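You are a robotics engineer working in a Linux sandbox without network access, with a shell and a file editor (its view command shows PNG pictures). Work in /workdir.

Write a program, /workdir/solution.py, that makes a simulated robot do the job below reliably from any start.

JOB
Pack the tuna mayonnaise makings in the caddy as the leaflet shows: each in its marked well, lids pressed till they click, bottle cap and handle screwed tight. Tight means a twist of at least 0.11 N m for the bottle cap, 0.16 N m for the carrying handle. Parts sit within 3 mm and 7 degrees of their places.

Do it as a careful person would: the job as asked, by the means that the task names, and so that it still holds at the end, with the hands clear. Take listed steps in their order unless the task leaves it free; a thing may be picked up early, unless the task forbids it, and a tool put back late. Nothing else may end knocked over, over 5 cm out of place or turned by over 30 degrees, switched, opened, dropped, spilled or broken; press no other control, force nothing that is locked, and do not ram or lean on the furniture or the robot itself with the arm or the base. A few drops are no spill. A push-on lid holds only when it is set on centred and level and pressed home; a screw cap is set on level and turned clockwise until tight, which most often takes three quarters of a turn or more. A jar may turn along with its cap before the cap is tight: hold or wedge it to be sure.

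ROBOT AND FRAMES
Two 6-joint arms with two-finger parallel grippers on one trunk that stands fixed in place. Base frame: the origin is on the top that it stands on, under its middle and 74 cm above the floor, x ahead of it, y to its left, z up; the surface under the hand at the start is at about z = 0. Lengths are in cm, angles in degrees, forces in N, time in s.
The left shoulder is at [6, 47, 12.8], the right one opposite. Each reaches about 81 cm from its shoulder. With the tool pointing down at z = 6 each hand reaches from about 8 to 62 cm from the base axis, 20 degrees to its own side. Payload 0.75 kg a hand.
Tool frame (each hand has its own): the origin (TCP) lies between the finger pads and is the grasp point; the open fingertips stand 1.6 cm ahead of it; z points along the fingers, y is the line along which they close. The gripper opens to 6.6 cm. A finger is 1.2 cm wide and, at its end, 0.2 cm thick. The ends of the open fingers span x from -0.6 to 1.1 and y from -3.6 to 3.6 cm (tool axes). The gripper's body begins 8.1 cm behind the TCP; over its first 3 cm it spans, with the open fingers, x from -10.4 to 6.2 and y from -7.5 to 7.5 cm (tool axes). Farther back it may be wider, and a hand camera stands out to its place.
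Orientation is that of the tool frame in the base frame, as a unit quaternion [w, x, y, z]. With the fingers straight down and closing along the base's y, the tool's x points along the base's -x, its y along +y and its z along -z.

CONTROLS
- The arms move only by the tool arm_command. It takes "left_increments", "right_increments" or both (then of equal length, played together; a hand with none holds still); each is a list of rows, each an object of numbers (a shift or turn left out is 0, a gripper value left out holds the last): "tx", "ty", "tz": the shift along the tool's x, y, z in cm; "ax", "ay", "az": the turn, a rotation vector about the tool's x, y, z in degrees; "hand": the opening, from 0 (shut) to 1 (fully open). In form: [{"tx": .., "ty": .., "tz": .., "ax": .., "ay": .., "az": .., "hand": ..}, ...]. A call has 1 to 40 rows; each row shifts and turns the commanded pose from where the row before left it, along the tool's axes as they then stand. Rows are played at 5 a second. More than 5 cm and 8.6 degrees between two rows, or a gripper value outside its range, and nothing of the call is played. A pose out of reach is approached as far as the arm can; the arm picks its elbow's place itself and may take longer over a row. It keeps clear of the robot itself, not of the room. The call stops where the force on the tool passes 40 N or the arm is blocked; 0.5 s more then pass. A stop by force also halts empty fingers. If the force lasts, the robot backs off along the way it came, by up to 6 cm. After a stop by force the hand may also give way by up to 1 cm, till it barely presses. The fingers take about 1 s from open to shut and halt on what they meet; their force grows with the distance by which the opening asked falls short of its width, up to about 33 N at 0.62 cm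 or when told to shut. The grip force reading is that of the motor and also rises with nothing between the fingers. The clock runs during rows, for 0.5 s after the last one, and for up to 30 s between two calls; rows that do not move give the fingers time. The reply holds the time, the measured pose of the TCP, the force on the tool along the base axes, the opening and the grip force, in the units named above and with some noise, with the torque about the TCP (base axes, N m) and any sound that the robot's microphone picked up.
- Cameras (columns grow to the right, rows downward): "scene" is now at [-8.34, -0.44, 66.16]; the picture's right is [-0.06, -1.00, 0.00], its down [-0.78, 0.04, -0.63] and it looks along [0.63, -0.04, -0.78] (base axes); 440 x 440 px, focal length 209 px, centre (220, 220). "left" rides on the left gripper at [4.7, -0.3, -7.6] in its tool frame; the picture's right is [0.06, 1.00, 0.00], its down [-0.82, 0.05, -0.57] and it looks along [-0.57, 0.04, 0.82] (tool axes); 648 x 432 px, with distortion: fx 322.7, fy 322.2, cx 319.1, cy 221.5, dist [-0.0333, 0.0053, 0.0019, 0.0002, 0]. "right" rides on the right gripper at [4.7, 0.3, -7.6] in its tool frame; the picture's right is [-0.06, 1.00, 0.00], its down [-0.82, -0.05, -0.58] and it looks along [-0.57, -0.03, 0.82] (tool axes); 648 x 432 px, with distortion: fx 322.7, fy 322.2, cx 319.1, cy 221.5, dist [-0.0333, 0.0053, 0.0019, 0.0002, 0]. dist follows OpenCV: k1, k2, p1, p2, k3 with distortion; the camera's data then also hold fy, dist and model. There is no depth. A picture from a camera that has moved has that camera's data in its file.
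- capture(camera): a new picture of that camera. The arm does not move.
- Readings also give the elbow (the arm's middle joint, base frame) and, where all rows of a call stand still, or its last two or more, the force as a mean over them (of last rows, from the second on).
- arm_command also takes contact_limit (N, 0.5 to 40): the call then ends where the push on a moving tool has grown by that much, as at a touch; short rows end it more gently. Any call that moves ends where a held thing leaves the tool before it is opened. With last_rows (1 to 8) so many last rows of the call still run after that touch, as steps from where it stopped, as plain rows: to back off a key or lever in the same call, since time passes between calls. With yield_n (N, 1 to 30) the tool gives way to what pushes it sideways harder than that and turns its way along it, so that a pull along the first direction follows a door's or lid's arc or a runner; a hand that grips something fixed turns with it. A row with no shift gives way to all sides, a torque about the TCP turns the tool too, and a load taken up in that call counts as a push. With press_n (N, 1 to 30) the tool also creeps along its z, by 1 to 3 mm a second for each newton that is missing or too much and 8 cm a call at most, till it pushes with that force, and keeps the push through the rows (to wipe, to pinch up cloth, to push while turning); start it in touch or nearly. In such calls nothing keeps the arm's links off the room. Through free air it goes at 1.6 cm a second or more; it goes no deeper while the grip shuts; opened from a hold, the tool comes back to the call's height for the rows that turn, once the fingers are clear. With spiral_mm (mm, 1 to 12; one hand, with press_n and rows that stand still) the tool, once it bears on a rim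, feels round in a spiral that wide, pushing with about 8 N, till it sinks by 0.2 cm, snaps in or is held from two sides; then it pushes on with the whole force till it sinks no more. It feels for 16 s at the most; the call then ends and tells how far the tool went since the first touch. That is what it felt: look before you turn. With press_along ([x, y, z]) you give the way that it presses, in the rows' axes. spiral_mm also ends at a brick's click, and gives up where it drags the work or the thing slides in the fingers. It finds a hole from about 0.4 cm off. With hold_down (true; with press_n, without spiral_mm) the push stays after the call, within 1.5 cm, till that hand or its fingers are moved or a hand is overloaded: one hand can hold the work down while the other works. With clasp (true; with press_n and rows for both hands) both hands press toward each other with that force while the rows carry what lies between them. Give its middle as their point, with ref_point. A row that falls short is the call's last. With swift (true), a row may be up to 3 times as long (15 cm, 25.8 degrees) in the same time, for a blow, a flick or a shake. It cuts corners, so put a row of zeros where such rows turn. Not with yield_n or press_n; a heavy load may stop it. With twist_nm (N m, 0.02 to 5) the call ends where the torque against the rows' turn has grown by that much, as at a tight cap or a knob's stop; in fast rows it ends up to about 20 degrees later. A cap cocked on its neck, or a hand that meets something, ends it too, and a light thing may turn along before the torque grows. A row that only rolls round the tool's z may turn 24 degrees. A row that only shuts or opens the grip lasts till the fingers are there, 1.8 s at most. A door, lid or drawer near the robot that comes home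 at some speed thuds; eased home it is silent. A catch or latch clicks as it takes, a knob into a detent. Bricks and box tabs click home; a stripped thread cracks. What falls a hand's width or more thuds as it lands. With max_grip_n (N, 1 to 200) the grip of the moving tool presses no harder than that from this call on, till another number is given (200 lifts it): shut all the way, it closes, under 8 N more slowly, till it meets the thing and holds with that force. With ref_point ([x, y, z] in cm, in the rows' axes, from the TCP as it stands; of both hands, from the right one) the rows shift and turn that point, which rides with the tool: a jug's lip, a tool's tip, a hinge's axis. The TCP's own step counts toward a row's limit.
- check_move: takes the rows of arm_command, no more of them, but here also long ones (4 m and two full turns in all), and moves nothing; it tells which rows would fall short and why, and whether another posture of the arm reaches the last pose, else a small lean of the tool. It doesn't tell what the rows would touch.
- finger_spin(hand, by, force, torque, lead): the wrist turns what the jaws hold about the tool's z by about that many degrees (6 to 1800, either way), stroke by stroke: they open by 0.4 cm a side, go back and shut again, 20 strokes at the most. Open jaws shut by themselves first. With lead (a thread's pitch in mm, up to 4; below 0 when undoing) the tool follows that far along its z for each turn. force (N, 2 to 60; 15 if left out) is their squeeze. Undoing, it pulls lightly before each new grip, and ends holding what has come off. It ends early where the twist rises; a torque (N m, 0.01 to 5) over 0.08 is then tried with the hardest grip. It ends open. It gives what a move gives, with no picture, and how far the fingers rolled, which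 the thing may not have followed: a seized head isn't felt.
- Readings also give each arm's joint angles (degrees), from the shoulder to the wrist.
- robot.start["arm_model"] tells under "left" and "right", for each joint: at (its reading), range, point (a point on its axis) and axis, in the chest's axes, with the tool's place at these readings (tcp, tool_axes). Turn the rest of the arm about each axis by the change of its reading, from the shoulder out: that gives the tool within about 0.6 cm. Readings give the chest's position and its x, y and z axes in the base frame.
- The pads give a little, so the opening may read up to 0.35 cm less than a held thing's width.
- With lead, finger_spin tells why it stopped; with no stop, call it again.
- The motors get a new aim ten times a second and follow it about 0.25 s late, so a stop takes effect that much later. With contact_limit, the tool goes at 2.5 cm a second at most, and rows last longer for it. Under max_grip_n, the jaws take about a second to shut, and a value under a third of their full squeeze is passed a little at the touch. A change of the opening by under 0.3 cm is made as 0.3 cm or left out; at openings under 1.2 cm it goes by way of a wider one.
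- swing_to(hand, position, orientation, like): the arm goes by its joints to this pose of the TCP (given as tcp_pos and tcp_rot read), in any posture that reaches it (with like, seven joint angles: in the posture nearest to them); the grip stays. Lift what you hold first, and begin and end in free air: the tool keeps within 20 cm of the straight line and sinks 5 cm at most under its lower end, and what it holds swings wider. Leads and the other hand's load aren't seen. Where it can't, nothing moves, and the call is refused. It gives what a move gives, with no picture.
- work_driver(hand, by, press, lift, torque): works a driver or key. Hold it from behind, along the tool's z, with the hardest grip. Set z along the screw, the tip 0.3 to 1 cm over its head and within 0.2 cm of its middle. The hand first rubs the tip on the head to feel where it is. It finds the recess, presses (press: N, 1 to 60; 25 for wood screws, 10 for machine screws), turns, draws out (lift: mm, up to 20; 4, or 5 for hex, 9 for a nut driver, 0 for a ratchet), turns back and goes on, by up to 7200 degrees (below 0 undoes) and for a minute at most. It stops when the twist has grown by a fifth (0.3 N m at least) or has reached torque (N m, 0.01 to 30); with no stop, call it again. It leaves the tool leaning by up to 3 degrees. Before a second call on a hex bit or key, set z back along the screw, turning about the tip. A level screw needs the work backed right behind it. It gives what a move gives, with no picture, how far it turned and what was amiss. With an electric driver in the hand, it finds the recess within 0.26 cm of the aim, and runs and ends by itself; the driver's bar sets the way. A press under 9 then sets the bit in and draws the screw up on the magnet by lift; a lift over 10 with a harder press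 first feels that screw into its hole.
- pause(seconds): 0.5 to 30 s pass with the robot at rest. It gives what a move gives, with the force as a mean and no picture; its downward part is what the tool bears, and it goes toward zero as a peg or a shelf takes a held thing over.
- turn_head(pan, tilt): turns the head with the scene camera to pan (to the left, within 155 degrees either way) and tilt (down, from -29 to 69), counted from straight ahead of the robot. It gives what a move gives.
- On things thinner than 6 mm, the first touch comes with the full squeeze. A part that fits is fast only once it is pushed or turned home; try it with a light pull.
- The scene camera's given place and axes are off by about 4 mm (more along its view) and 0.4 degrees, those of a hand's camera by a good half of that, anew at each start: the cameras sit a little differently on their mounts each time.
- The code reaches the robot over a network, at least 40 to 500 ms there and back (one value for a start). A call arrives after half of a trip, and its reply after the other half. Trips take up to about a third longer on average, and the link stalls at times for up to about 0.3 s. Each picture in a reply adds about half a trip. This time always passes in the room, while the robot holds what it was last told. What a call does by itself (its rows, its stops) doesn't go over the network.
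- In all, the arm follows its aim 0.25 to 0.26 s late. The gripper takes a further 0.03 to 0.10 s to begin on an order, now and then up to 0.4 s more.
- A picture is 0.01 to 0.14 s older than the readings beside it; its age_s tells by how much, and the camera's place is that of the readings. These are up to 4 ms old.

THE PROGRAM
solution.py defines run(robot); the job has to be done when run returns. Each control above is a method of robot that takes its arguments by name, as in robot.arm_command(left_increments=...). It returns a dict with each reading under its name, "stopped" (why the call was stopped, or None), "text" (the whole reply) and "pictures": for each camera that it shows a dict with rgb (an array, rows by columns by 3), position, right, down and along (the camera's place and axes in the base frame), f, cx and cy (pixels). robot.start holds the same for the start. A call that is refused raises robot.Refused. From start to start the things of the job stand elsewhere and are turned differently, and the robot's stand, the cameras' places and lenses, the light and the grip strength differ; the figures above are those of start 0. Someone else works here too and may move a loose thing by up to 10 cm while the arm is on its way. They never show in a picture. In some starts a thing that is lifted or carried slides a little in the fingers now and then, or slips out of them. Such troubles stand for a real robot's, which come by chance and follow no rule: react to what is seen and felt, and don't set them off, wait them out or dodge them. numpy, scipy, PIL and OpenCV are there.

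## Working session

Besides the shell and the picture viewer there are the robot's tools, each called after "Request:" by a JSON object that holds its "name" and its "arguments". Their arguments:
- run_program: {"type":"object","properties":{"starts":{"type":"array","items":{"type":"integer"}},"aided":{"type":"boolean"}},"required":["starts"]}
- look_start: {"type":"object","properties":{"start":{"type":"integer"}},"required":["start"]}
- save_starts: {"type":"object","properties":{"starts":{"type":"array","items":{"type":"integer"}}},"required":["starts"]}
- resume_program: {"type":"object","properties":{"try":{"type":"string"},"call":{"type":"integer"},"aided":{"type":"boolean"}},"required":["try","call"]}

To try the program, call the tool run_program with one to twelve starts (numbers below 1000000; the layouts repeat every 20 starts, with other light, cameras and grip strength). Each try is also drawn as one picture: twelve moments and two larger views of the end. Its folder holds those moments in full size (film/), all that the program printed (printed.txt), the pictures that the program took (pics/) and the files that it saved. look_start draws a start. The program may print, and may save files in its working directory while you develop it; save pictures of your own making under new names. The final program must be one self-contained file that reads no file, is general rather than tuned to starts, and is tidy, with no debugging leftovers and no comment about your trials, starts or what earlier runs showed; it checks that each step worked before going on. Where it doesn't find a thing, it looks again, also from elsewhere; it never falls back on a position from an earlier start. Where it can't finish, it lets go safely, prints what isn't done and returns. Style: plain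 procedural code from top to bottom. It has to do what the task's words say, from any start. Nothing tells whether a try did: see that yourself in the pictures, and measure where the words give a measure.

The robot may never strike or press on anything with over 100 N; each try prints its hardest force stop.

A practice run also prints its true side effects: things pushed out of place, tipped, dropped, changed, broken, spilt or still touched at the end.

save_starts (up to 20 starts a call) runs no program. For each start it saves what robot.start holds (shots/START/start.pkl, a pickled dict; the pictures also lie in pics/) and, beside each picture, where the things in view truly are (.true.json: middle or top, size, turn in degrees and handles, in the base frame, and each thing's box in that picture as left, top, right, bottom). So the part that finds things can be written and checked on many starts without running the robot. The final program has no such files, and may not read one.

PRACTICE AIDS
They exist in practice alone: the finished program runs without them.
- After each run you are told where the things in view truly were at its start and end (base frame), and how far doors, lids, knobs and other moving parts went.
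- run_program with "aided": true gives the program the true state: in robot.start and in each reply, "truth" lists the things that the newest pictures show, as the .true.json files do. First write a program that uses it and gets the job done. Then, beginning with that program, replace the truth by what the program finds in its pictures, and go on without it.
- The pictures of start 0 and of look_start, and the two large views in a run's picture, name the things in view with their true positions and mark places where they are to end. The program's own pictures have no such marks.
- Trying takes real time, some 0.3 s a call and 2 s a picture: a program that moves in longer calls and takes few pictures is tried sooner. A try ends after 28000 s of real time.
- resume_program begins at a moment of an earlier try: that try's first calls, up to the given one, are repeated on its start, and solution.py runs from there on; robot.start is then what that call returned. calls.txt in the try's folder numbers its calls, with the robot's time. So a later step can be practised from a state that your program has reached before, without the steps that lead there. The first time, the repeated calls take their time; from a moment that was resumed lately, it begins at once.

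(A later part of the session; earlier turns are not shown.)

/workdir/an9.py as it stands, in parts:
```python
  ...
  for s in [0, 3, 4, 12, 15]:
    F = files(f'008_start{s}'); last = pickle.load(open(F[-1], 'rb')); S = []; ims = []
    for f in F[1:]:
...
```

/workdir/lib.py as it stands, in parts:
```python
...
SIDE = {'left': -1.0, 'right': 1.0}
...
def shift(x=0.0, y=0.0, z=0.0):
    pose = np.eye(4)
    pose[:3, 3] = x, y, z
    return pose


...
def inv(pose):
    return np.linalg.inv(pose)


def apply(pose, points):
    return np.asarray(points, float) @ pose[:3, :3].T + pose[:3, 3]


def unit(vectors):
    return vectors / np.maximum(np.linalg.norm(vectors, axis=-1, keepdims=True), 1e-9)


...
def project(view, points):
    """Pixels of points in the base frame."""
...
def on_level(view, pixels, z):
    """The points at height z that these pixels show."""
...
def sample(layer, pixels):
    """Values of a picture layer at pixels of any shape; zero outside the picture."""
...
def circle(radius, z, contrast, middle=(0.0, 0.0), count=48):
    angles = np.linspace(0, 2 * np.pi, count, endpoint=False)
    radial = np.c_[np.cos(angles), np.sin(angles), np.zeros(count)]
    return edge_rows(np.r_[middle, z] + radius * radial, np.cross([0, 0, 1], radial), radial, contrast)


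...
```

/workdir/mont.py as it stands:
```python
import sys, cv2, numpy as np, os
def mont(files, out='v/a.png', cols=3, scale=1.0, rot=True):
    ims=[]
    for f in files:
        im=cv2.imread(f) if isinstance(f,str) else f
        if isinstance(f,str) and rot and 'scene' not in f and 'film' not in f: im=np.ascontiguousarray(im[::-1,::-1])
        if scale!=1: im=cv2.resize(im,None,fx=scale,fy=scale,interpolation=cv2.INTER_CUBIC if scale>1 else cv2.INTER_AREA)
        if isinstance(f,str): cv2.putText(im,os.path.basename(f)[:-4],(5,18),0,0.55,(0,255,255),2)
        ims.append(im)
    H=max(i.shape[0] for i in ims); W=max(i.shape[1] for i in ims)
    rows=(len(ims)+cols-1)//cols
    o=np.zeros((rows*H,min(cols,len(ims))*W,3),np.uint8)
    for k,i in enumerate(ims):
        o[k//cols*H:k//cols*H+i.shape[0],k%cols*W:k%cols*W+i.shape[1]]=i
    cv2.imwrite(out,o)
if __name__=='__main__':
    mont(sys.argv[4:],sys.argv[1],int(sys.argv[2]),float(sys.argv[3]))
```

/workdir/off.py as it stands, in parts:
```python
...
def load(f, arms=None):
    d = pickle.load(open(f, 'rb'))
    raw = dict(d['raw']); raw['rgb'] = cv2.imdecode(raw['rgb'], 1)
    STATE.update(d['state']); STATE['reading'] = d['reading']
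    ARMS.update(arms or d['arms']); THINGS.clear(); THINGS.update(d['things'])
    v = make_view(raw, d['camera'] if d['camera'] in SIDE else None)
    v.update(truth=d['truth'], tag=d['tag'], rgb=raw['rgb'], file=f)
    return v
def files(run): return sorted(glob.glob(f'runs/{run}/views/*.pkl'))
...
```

View /workdir/v/a.png

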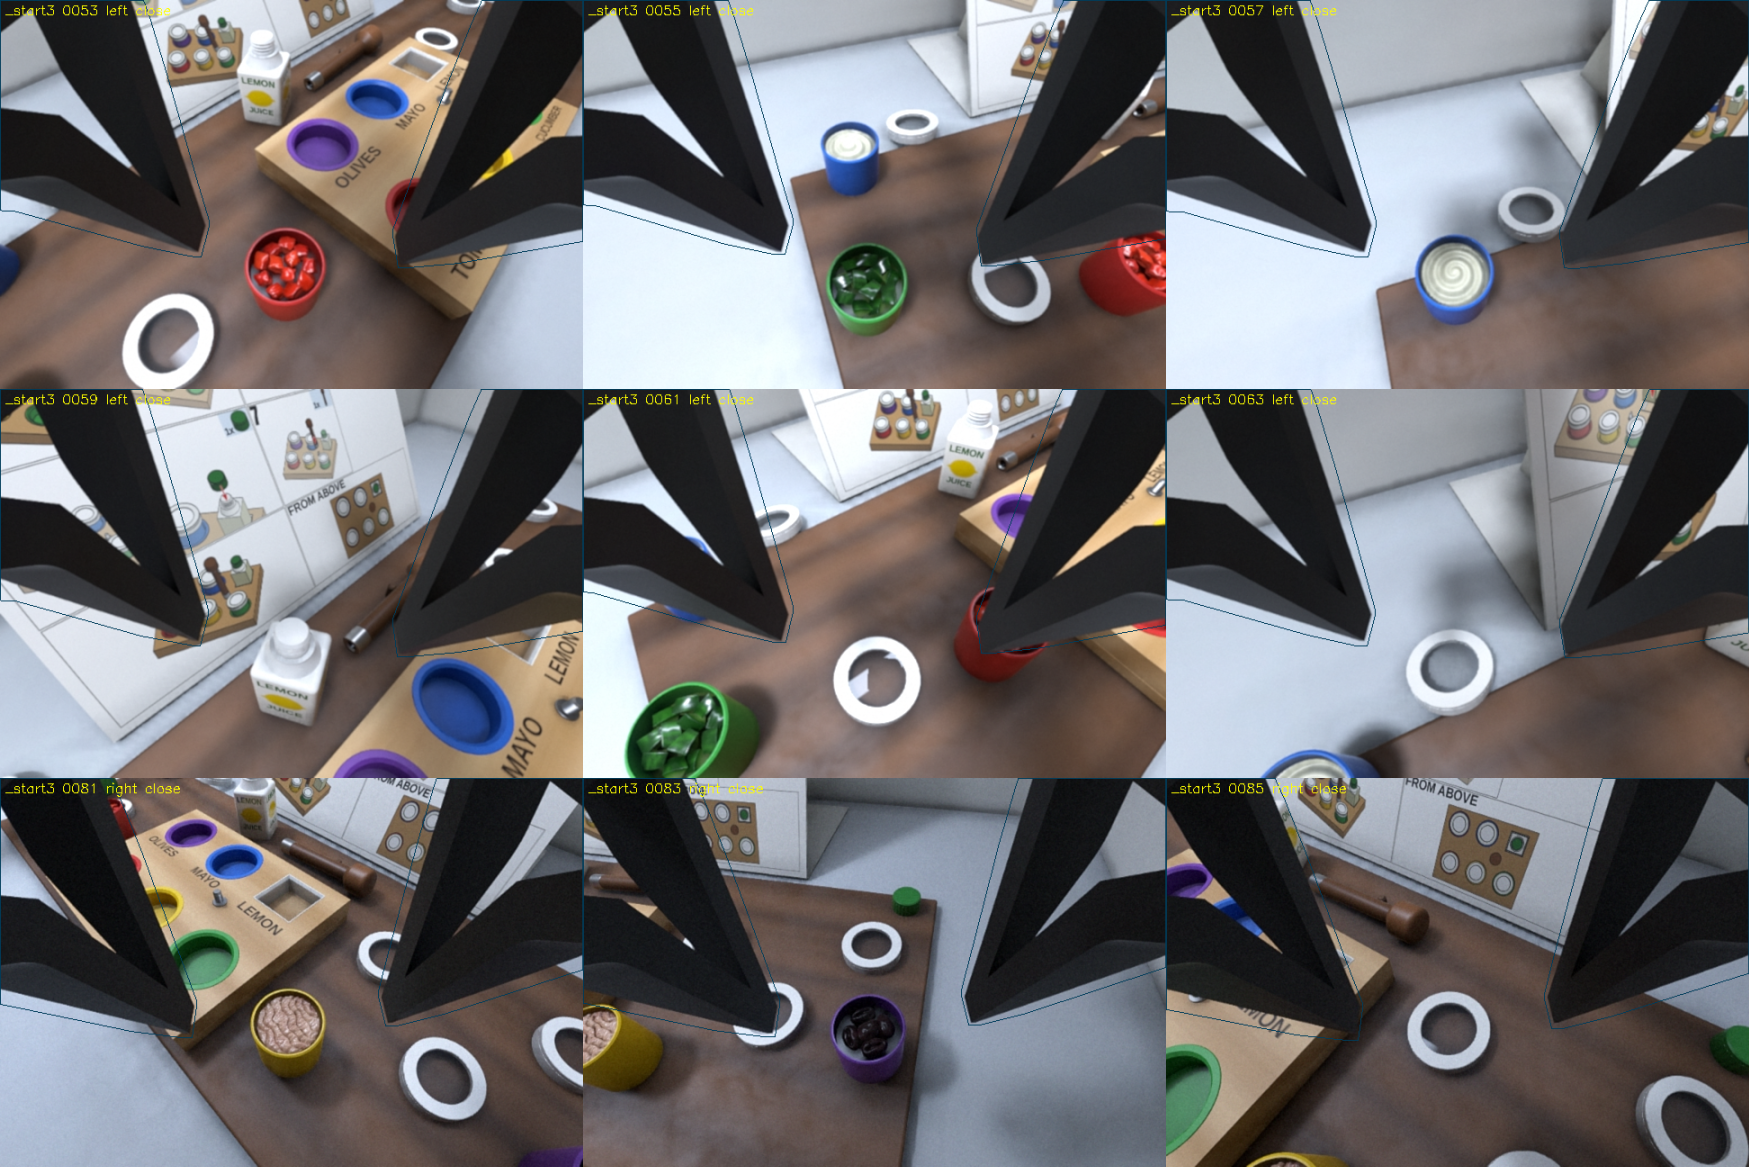

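```bash
cd /workdir && python3 - <<'E'
import pickle,numpy as np
for s in range(20):
    d=pickle.load(open(f'shots/{s}/start.pkl','rb'))
    import json,glob
    T={}
    for f in glob.glob(f'shots/{s}/**/*.true.json',recursive=True):
        j=json.load(open(f))
        j=j if isinstance(j,list) else j.get('things',j)
        for t in j: T[(t['name'],tuple(t['centre']))]=t
    def P(key): return ' '.join('(%.0f,%.0f%s)'%(t['centre'][0],t['centre'][1],'' if t['tilt']<3 else ' t%d y%d'%(t['tilt'],t['yaw'])) for t in T.values() if key in t['name'])
    print(s,'M',P('mayon'),'O',P('olive'),'C',P('cucum'),'Tu',P('tuna'),'To',P('tomato'),'L',P('lid'),'B',P('juice'),'cap',P('cap'),'H',P('handle'))
print(d['arm_model']['left'])
E
```

```text
0 M (40,16) O (30,-24) C (35,33) Tu (31,-39) To (32,16) L (40,-22) (42,-38) (44,27) (48,11) (42,-29) B (58,31 t90 y-55) cap (47,-18) H (48,-8 t88 y-60)
1 M (38,14) O (30,-37) C (49,34) Tu (24,-22) To (36,34) L (49,-32) (39,-38) (42,26) (48,11) (36,-30) B (54,27) cap (32,-21) H (47,2 t86 y-106)
2 M (47,13) O (48,-38) C (39,33) Tu (45,-26) To (32,15) L (22,-34) (35,-31) (34,23) (47,2) (22,-21) B (46,28) cap (31,-38) H (48,20 t85 y-92)
3 M (49,31) O (32,-40) C (38,34) Tu (28,-21) To (32,16) L (40,-22) (42,-37) (35,24) (53,23 t14 y99) (34,-31) B (47,4) cap  H (46,-9 t86 y9)
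4 M (36,18) O (27,-34) C (32,31) Tu (26,-24) To (28,18) L (40,-40) (50,-35) (40,25) (56,25) (49,-21) B (47,29) cap (38,-24) H (46,-0 t86 y112)
5 M (47,-10) O (28,-34) C (31,30) Tu (23,-26) To (30,17) L (50,-34) (40,-27) (40,20) (55,20) (31,-44) B (48,20) cap (50,-20) H (46,4 t86 y-78)
6 M (33,31) O (37,-40) C (45,34) Tu (24,-31) To (32,18) L (49,-39) (28,-23) (40,25) (56,28) (45,-30) B (49,2) cap (36,-29) H (45,-8 t86 y-110)
7 M (37,26) O (43,-39) C (28,24) Tu (26,-22) To (32,16) L (24,-32) (51,-33 t25 y-157) (45,28) (48,-3) (37,-26) B (55,27) cap (30,-32) H (47,-12 t86 y50)
8 M (48,27) O (24,-33) C (30,15) Tu (29,-24) To (32,31) L (40,-22) (39,-34) (47,8) (44,19) (48,-22) B (40,27) cap  H (48,-6 t85 y22)
9 M (34,14) O (22,-28) C (37,34) Tu (35,-33) To (50,33) L (45,-33) (25,-38) (48,-0) (49,10) (48,-22) B (48,18) cap (47,-39) H (49,-9 t85 y-76)
10 M (41,18) O (50,-37) C (32,25) Tu (47,-16) To (30,16) L (25,-22) (24,-36) (46,32) (47,7) (37,-40) B (54,28) cap (40,-31) H (48,15 t86 y115)
11 M (55,26) O (33,-30) C (34,34) Tu (27,-20) To (32,16) L (44,-24) (37,-38) (33,23) (46,14) (24,-37) B (48,28) cap (43,-41) H (46,3 t86 y-87)
12 M (40,16) O (29,-27) C (33,29) Tu (40,-22) To (32,16) L (51,-34 t25 y-4) (28,-36) (52,32 t17 y99) (48,4) (48,-20) B (44,32) cap (43,-41) H (48,-5 t85 y-116)
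13 M (46,4) O (22,-24) C (48,34) Tu (23,-32) To (29,16) L (34,-24) (49,-36) (56,26) (47,25) (48,-19) B (40,20) cap (33,-38) H (48,-7 t86 y-63)
14 M (40,18) O (44,-40) C (34,32) Tu (23,-28) To (29,21) L (51,-30) (32,-21) (40,25) (46,-5) (48,-22) B (58,28 t90 y94) cap (36,-35) H (49,7 t86 y18)
15 M (47,2) O (27,-21) C (32,18) Tu (24,-30) To (37,35) L (36,-21) (30,-41) (40,25) (44,15) (48,-25) B (50,32) cap (32,-32) H (47,-10)
16 M (48,2) O (40,-30) C (32,30) Tu (29,-23) To (30,17) L (47,-39) (47,-30) (42,25) (42,15) (39,-39) B (54,27) cap (47,-17) H (50,12 t88 y-27)
17 M (47,18) O (22,-26) C (28,10) Tu (25,-38) To (46,28) L (40,-27) (41,-39) (37,22) (48,8) (48,-27) B (48,-6) cap (31,-25) H (39,12 t86 y-11)
18 M (40,18) O (24,-21) C (32,23) Tu (23,-29) To (29,15) L (48,-38) (48,-13) (46,28) (46,7) (35,-37) B (38,31) cap (43,-31) H (46,-1 t86 y-119)
19 M (46,10) O (27,-43) C (29,26) Tu (22,-27) To (45,29) L (41,-34) (49,-44) (47,18) (48,1) (36,-43) B (55,26) cap (29,-34) H (48,-10 t85 y-42)
{'at': [55.98, 44.5, 0.0, 20.17, 0.09, 116.75, 55.58], 'range': [[-175.0, 175.0], [-104.0, 70.0], [0.0, 0.0], [2.0, 178.0], [-175.0, 175.0], [-105.0, 126.0], [-175.0, 175.0]], 'point': [[6.0, 47.0, -4.8], [6.0, 47.0, 0.0], [6.0, 47.0, 0.0], [20.14, 26.05, 17.23], [30.25, 11.07, 25.79], [35.31, 3.58, 30.07], [35.15, 3.78, 19.6]], 'axis': [[0.0, 0.0, -1.0], [0.8289, 0.5595, 0.0], [0.0, 0.0, 0.0], [0.8289, 0.5595, 0.0], [-0.5056, 0.7491, -0.428], [0.8292, 0.5589, -0.0014], [0.0149, -0.0197, 0.9997]], 'slides': [False, False, False, False, False, False, False], 'tcp': [35.02, 3.97, 10.1], 'tool_axes': [[-0.9999, 0.0067, 0.0143], [0.007, 0.9998, 0.0196], [-0.0141, 0.0197, -0.9997]]}
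```

```bash
cd /workdir && cat > zoom.py <<'E'
from off import *
def crop(v, c, half, size=300, items=()):
    c=np.asarray(c,float); p=project(v,c); d=np.linalg.norm(c-v['camera'][:3,3]); r=half*v['focal'][0]/d*1.15
    k=size/(2*r); M=np.array([[k,0,size/2-k*p[0]],[0,k,size/2-k*p[1]]])
    im=cv2.warpAffine(np.ascontiguousarray(v['rgb'][:,:,::-1]),M,(size,size),flags=cv2.INTER_CUBIC)
    for pose,o,*col in items:
        if len(o):
            for q in project(v,apply(pose,o[:,:3])):
                cv2.circle(im,tuple(np.round((M@np.r_[q,1])*8).astype(int)),9,col[0] if col else (0,255,255),-1,cv2.LINE_AA,3)
    return np.ascontiguousarray(im[::-1,::-1])
def seen(v,c,m=30):
    p=project(v,np.asarray(c,float)); loc=apply(inv(v['camera']),c)
    return loc[2]>3 and m<p[0]<648-m and m<p[1]<432-m and v['free'][int(p[1])-m//2:int(p[1])+m//2,int(p[0])-m//2:int(p[0])+m//2].min()>0.5
E
python3 - <<'E'
from zoom import *
ims={k:[] for k in ('juice','handle','cap')}
for s in (0,3,4,12,15):
    for f in files(f'008_start{s}')[1:]:
        v=load(f)
        for t in v['truth']:
            for k in ims:
                if k in t['name'] and seen(v,t['centre'],40): ims[k].append((np.linalg.norm(v['camera'][:3,3]-t['centre']),s,crop(v,t['centre'],{'juice':5,'handle':7,'cap':2.5}[k],380),t['yaw']))
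out=[]
for k,n in (('juice',8),('handle',5),('cap',2)):
    for d,s,im,y in sorted(ims[k],key=lambda x:x[0])[:n]:
        cv2.putText(im,f'{s} yaw {y} d {d:.0f}',(5,16),0,0.5,(0,255,255),1); out.append(im)
mont(out,'v/a.png',5)
E
```

```text
(no output)
```

View /workdir/v/a.png

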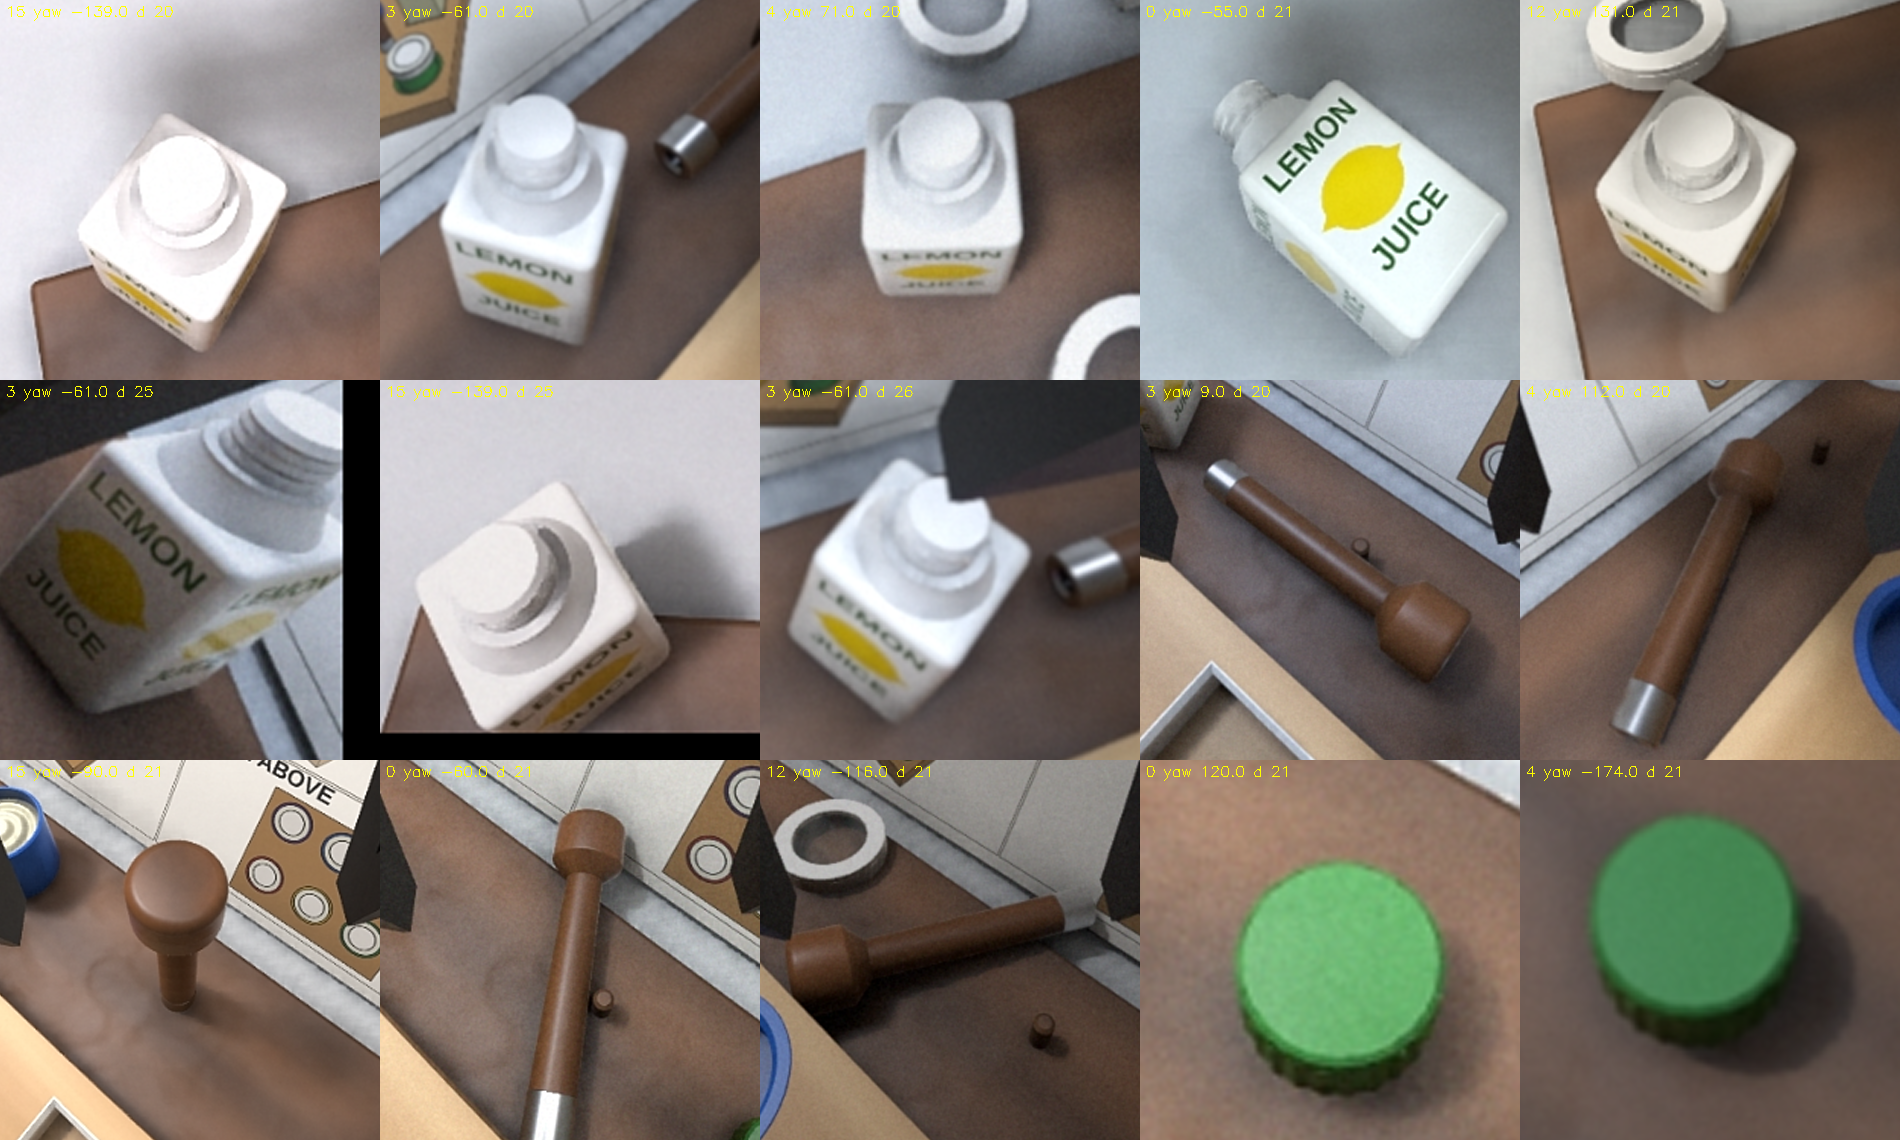

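```bash
cd /workdir && python3 - <<'E'
from off import *
import collections
# colour statistics, and the head pole / leaflet geometry
for s in (0,3,4,12,15):
  F=files(f'008_start{s}'); last=pickle.load(open(F[-1],'rb'))
  for hand in SIDE:
    acc=collections.defaultdict(list)
    for f in F[1:]:
        v=load(f,last['arms'])
        if v['hand']!=hand: continue
        C=last['state']['caddy']; tc=[t for t in v['truth'] if t['name']=='wooden caddy'] 
        M=C@inv(shift(31.75,-3,4.2))
        def add(k,P):
            px=project(v,P); loc=apply(inv(v['camera']),P); ok=(sample(v['free'],px)>0.99)&(loc[:,2]>0.6*np.linalg.norm(loc,axis=1))
            if ok.sum()>2: acc[k].append(np.median(sample(v['colour'],px)[ok],0))
        add('wood',apply(C,[(x,y,0) for x in (-8.8,1,9.3) for y in (-12,-4.5,4.5,12)]))
        add('board',apply(C,[(x,y,-3) for x in (-10,-4,8,18) for y in (-38,-25,-15,15,25,38)]))
        add('table',apply(C,[(x,y,-4.2) for x in (-16,-14,22) for y in (-38,-25,25,38)]))
        for t in v['truth']:
            c=apply(M,t['centre']); a=np.linspace(0,6.28,12); R=np.c_[np.cos(a),np.sin(a),0*a]
            e=unit((v['camera'][:3,3]-c)*[1,1,0])
            if t['name'].endswith('pot'): add(t['name'].split()[1],np.array([c+2.4*e+[0,0,z] for z in (-1,-.5,0,.5,1)]))
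            if t['name']=='pot lid': add('lid',c+2.3*R+[0,0,.6])
            if t['name']=='bottle cap': add('cap',c+.7*R+[0,0,.85])
            if 'handle' in t['name']: add('handle',c+.3*R)
    print(s,hand,' '.join('%s %s'%(k,np.median(a,0)) for k,a in acc.items()))
v=load(files('008_start0')[0])
print(on_level(v,[(222,345),(203,345),(243,345),(222,323),(222,365),(222,378),(212,335),(232,335)],0))
E
```

```text
0 left wood [ 5.24  0.13 -0.26] board [ 4.63  0.19 -0.15] tomato [ 3.55  1.14 -0.28] mayonnaise [ 3.7  -0.28  0.55] lid [ 5.56 -0.01  0.  ] cap [ 4.7  -0.78 -0.67] handle [ 4.72  0.23 -0.17] cucumber [ 3.65 -0.5  -0.82] table [ 5.36 -0.07  0.04] tuna [ 4.44  0.17 -2.13] olive [4.35 0.48 0.74]
0 right wood [ 5.37  0.12 -0.26] board [ 4.7   0.23 -0.16] lid [ 5.57 -0.   -0.  ] handle [ 4.68  0.31 -0.26] tuna [ 4.11  0.24 -1.85] olive [3.93 0.54 0.63] cap [ 4.86 -0.67 -0.62] mayonnaise [ 3.93 -0.16  0.41] table [ 5.44 -0.02  0.01] tomato [ 3.8  1.2 -0.3] cucumber [ 4.03 -0.58 -0.74]
3 left wood [ 5.18  0.15 -0.21] board [ 4.65  0.19 -0.13] tomato [ 3.73  1.17 -0.2 ] tuna [ 3.77  0.21 -1.68] mayonnaise [ 4.14 -0.38  0.57] lid [ 5.54 -0.01  0.01] handle [ 4.38  0.27 -0.19] cucumber [ 3.88 -0.43 -0.69] cap [ 4.73 -0.42 -0.28] table [ 5.41 -0.05  0.06] olive [4.44 0.47 0.84]
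3 right wood [ 5.18  0.12 -0.17] board [ 4.42  0.17 -0.07] tuna [ 3.68  0.23 -1.76] lid [ 5.38 -0.04  0.07] olive [3.87 0.49 0.82] cap [ 4.28 -0.78 -0.54] handle [ 4.52  0.18 -0.04] mayonnaise [ 3.97 -0.41  0.61] table [ 5.09 -0.08  0.1 ] tomato [ 3.6   1.12 -0.2 ] cucumber [ 3.92 -0.63 -0.54]
4 left wood [ 5.15  0.16 -0.24] board [ 4.58  0.2  -0.13] tuna [ 4.16  0.21 -2.  ] mayonnaise [ 3.88 -0.38  0.58] lid [ 5.48 -0.02  0.03] handle [ 4.29  0.3  -0.22] tomato [ 3.65  1.22 -0.2 ] cucumber [ 3.64 -0.49 -0.67] cap [ 4.47 -0.7  -0.58] table [ 5.16 -0.05  0.06] olive [4.39 0.37 0.42]
4 right wood [ 5.28  0.13 -0.21] board [ 4.55  0.18 -0.09] tomato [ 3.81  1.12 -0.23] lid [ 5.43 -0.03  0.03] cap [ 4.53 -0.68 -0.52] handle [ 4.23  0.28 -0.19] table [ 5.22 -0.06  0.07] cucumber [ 3.9  -0.53 -0.57] mayonnaise [ 4.04 -0.28  0.47] tuna [ 4.02  0.22 -1.63] olive [3.77 0.46 0.68]
12 left wood [ 5.07  0.2  -0.34] board [ 4.53  0.26 -0.22] tomato [ 3.41  1.27 -0.31] mayonnaise [ 3.72 -0.27  0.5 ] lid [ 5.46  0.01 -0.04] handle [ 4.3   0.35 -0.32] cucumber [ 3.6  -0.42 -0.86] tuna [ 4.07  0.25 -2.21] table [ 5.26 -0.   -0.02] cap [ 4.53 -0.42 -0.46] olive [4.29 0.57 0.79]
12 right wood [ 4.95  0.18 -0.27] board [ 4.11  0.24 -0.18] tomato [ 3.18  1.28 -0.35] tuna [ 3.43  0.31 -1.7 ] lid [ 5.21  0.01 -0.01] handle [ 3.86  0.36 -0.31] olive [3.46 0.58 0.75] cap [ 4.03 -0.69 -0.65] mayonnaise [ 3.52 -0.14  0.37] table [ 4.99 -0.02  0.02] cucumber [ 3.48 -0.41 -0.85]
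15 left wood [ 5.17  0.22 -0.28] board [ 4.69  0.27 -0.17] cucumber [ 3.79 -0.46 -0.83] olive [3.87 0.6  0.77] mayonnaise [ 4.05 -0.4   0.58] lid [ 5.56  0.   -0.  ] handle [ 4.09  0.41 -0.34] tomato [ 3.67  1.13 -0.27] table [5.45 0.01 0.03] tuna [4.3  0.25 0.13] cap [ 4.47 -0.65 -0.63]
15 right wood [ 5.21  0.19 -0.28] board [ 4.47  0.25 -0.18] olive [3.63 0.65 0.63] mayonnaise [ 3.74 -0.27  0.47] lid [ 5.5   0.01 -0.03] handle [ 3.77  0.39 -0.35] cap [ 4.51 -0.55 -0.53] table [ 5.21 -0.01  0.  ] tomato [ 3.87  1.11 -0.13] cucumber [ 3.82 -0.44 -0.85] tuna [ 4.03  0.24 -0.99]
[[ 0.68 -1.65  0.  ]
 [ 0.98  3.55  0.  ]
 [ 0.35 -7.39  0.  ]
 [ 6.2  -2.01  0.  ]
 [-3.81 -1.35  0.  ]
 [-6.5  -1.18  0.  ]
 [ 3.27  1.    0.  ]
 [ 2.95 -4.61  0.  ]]
```

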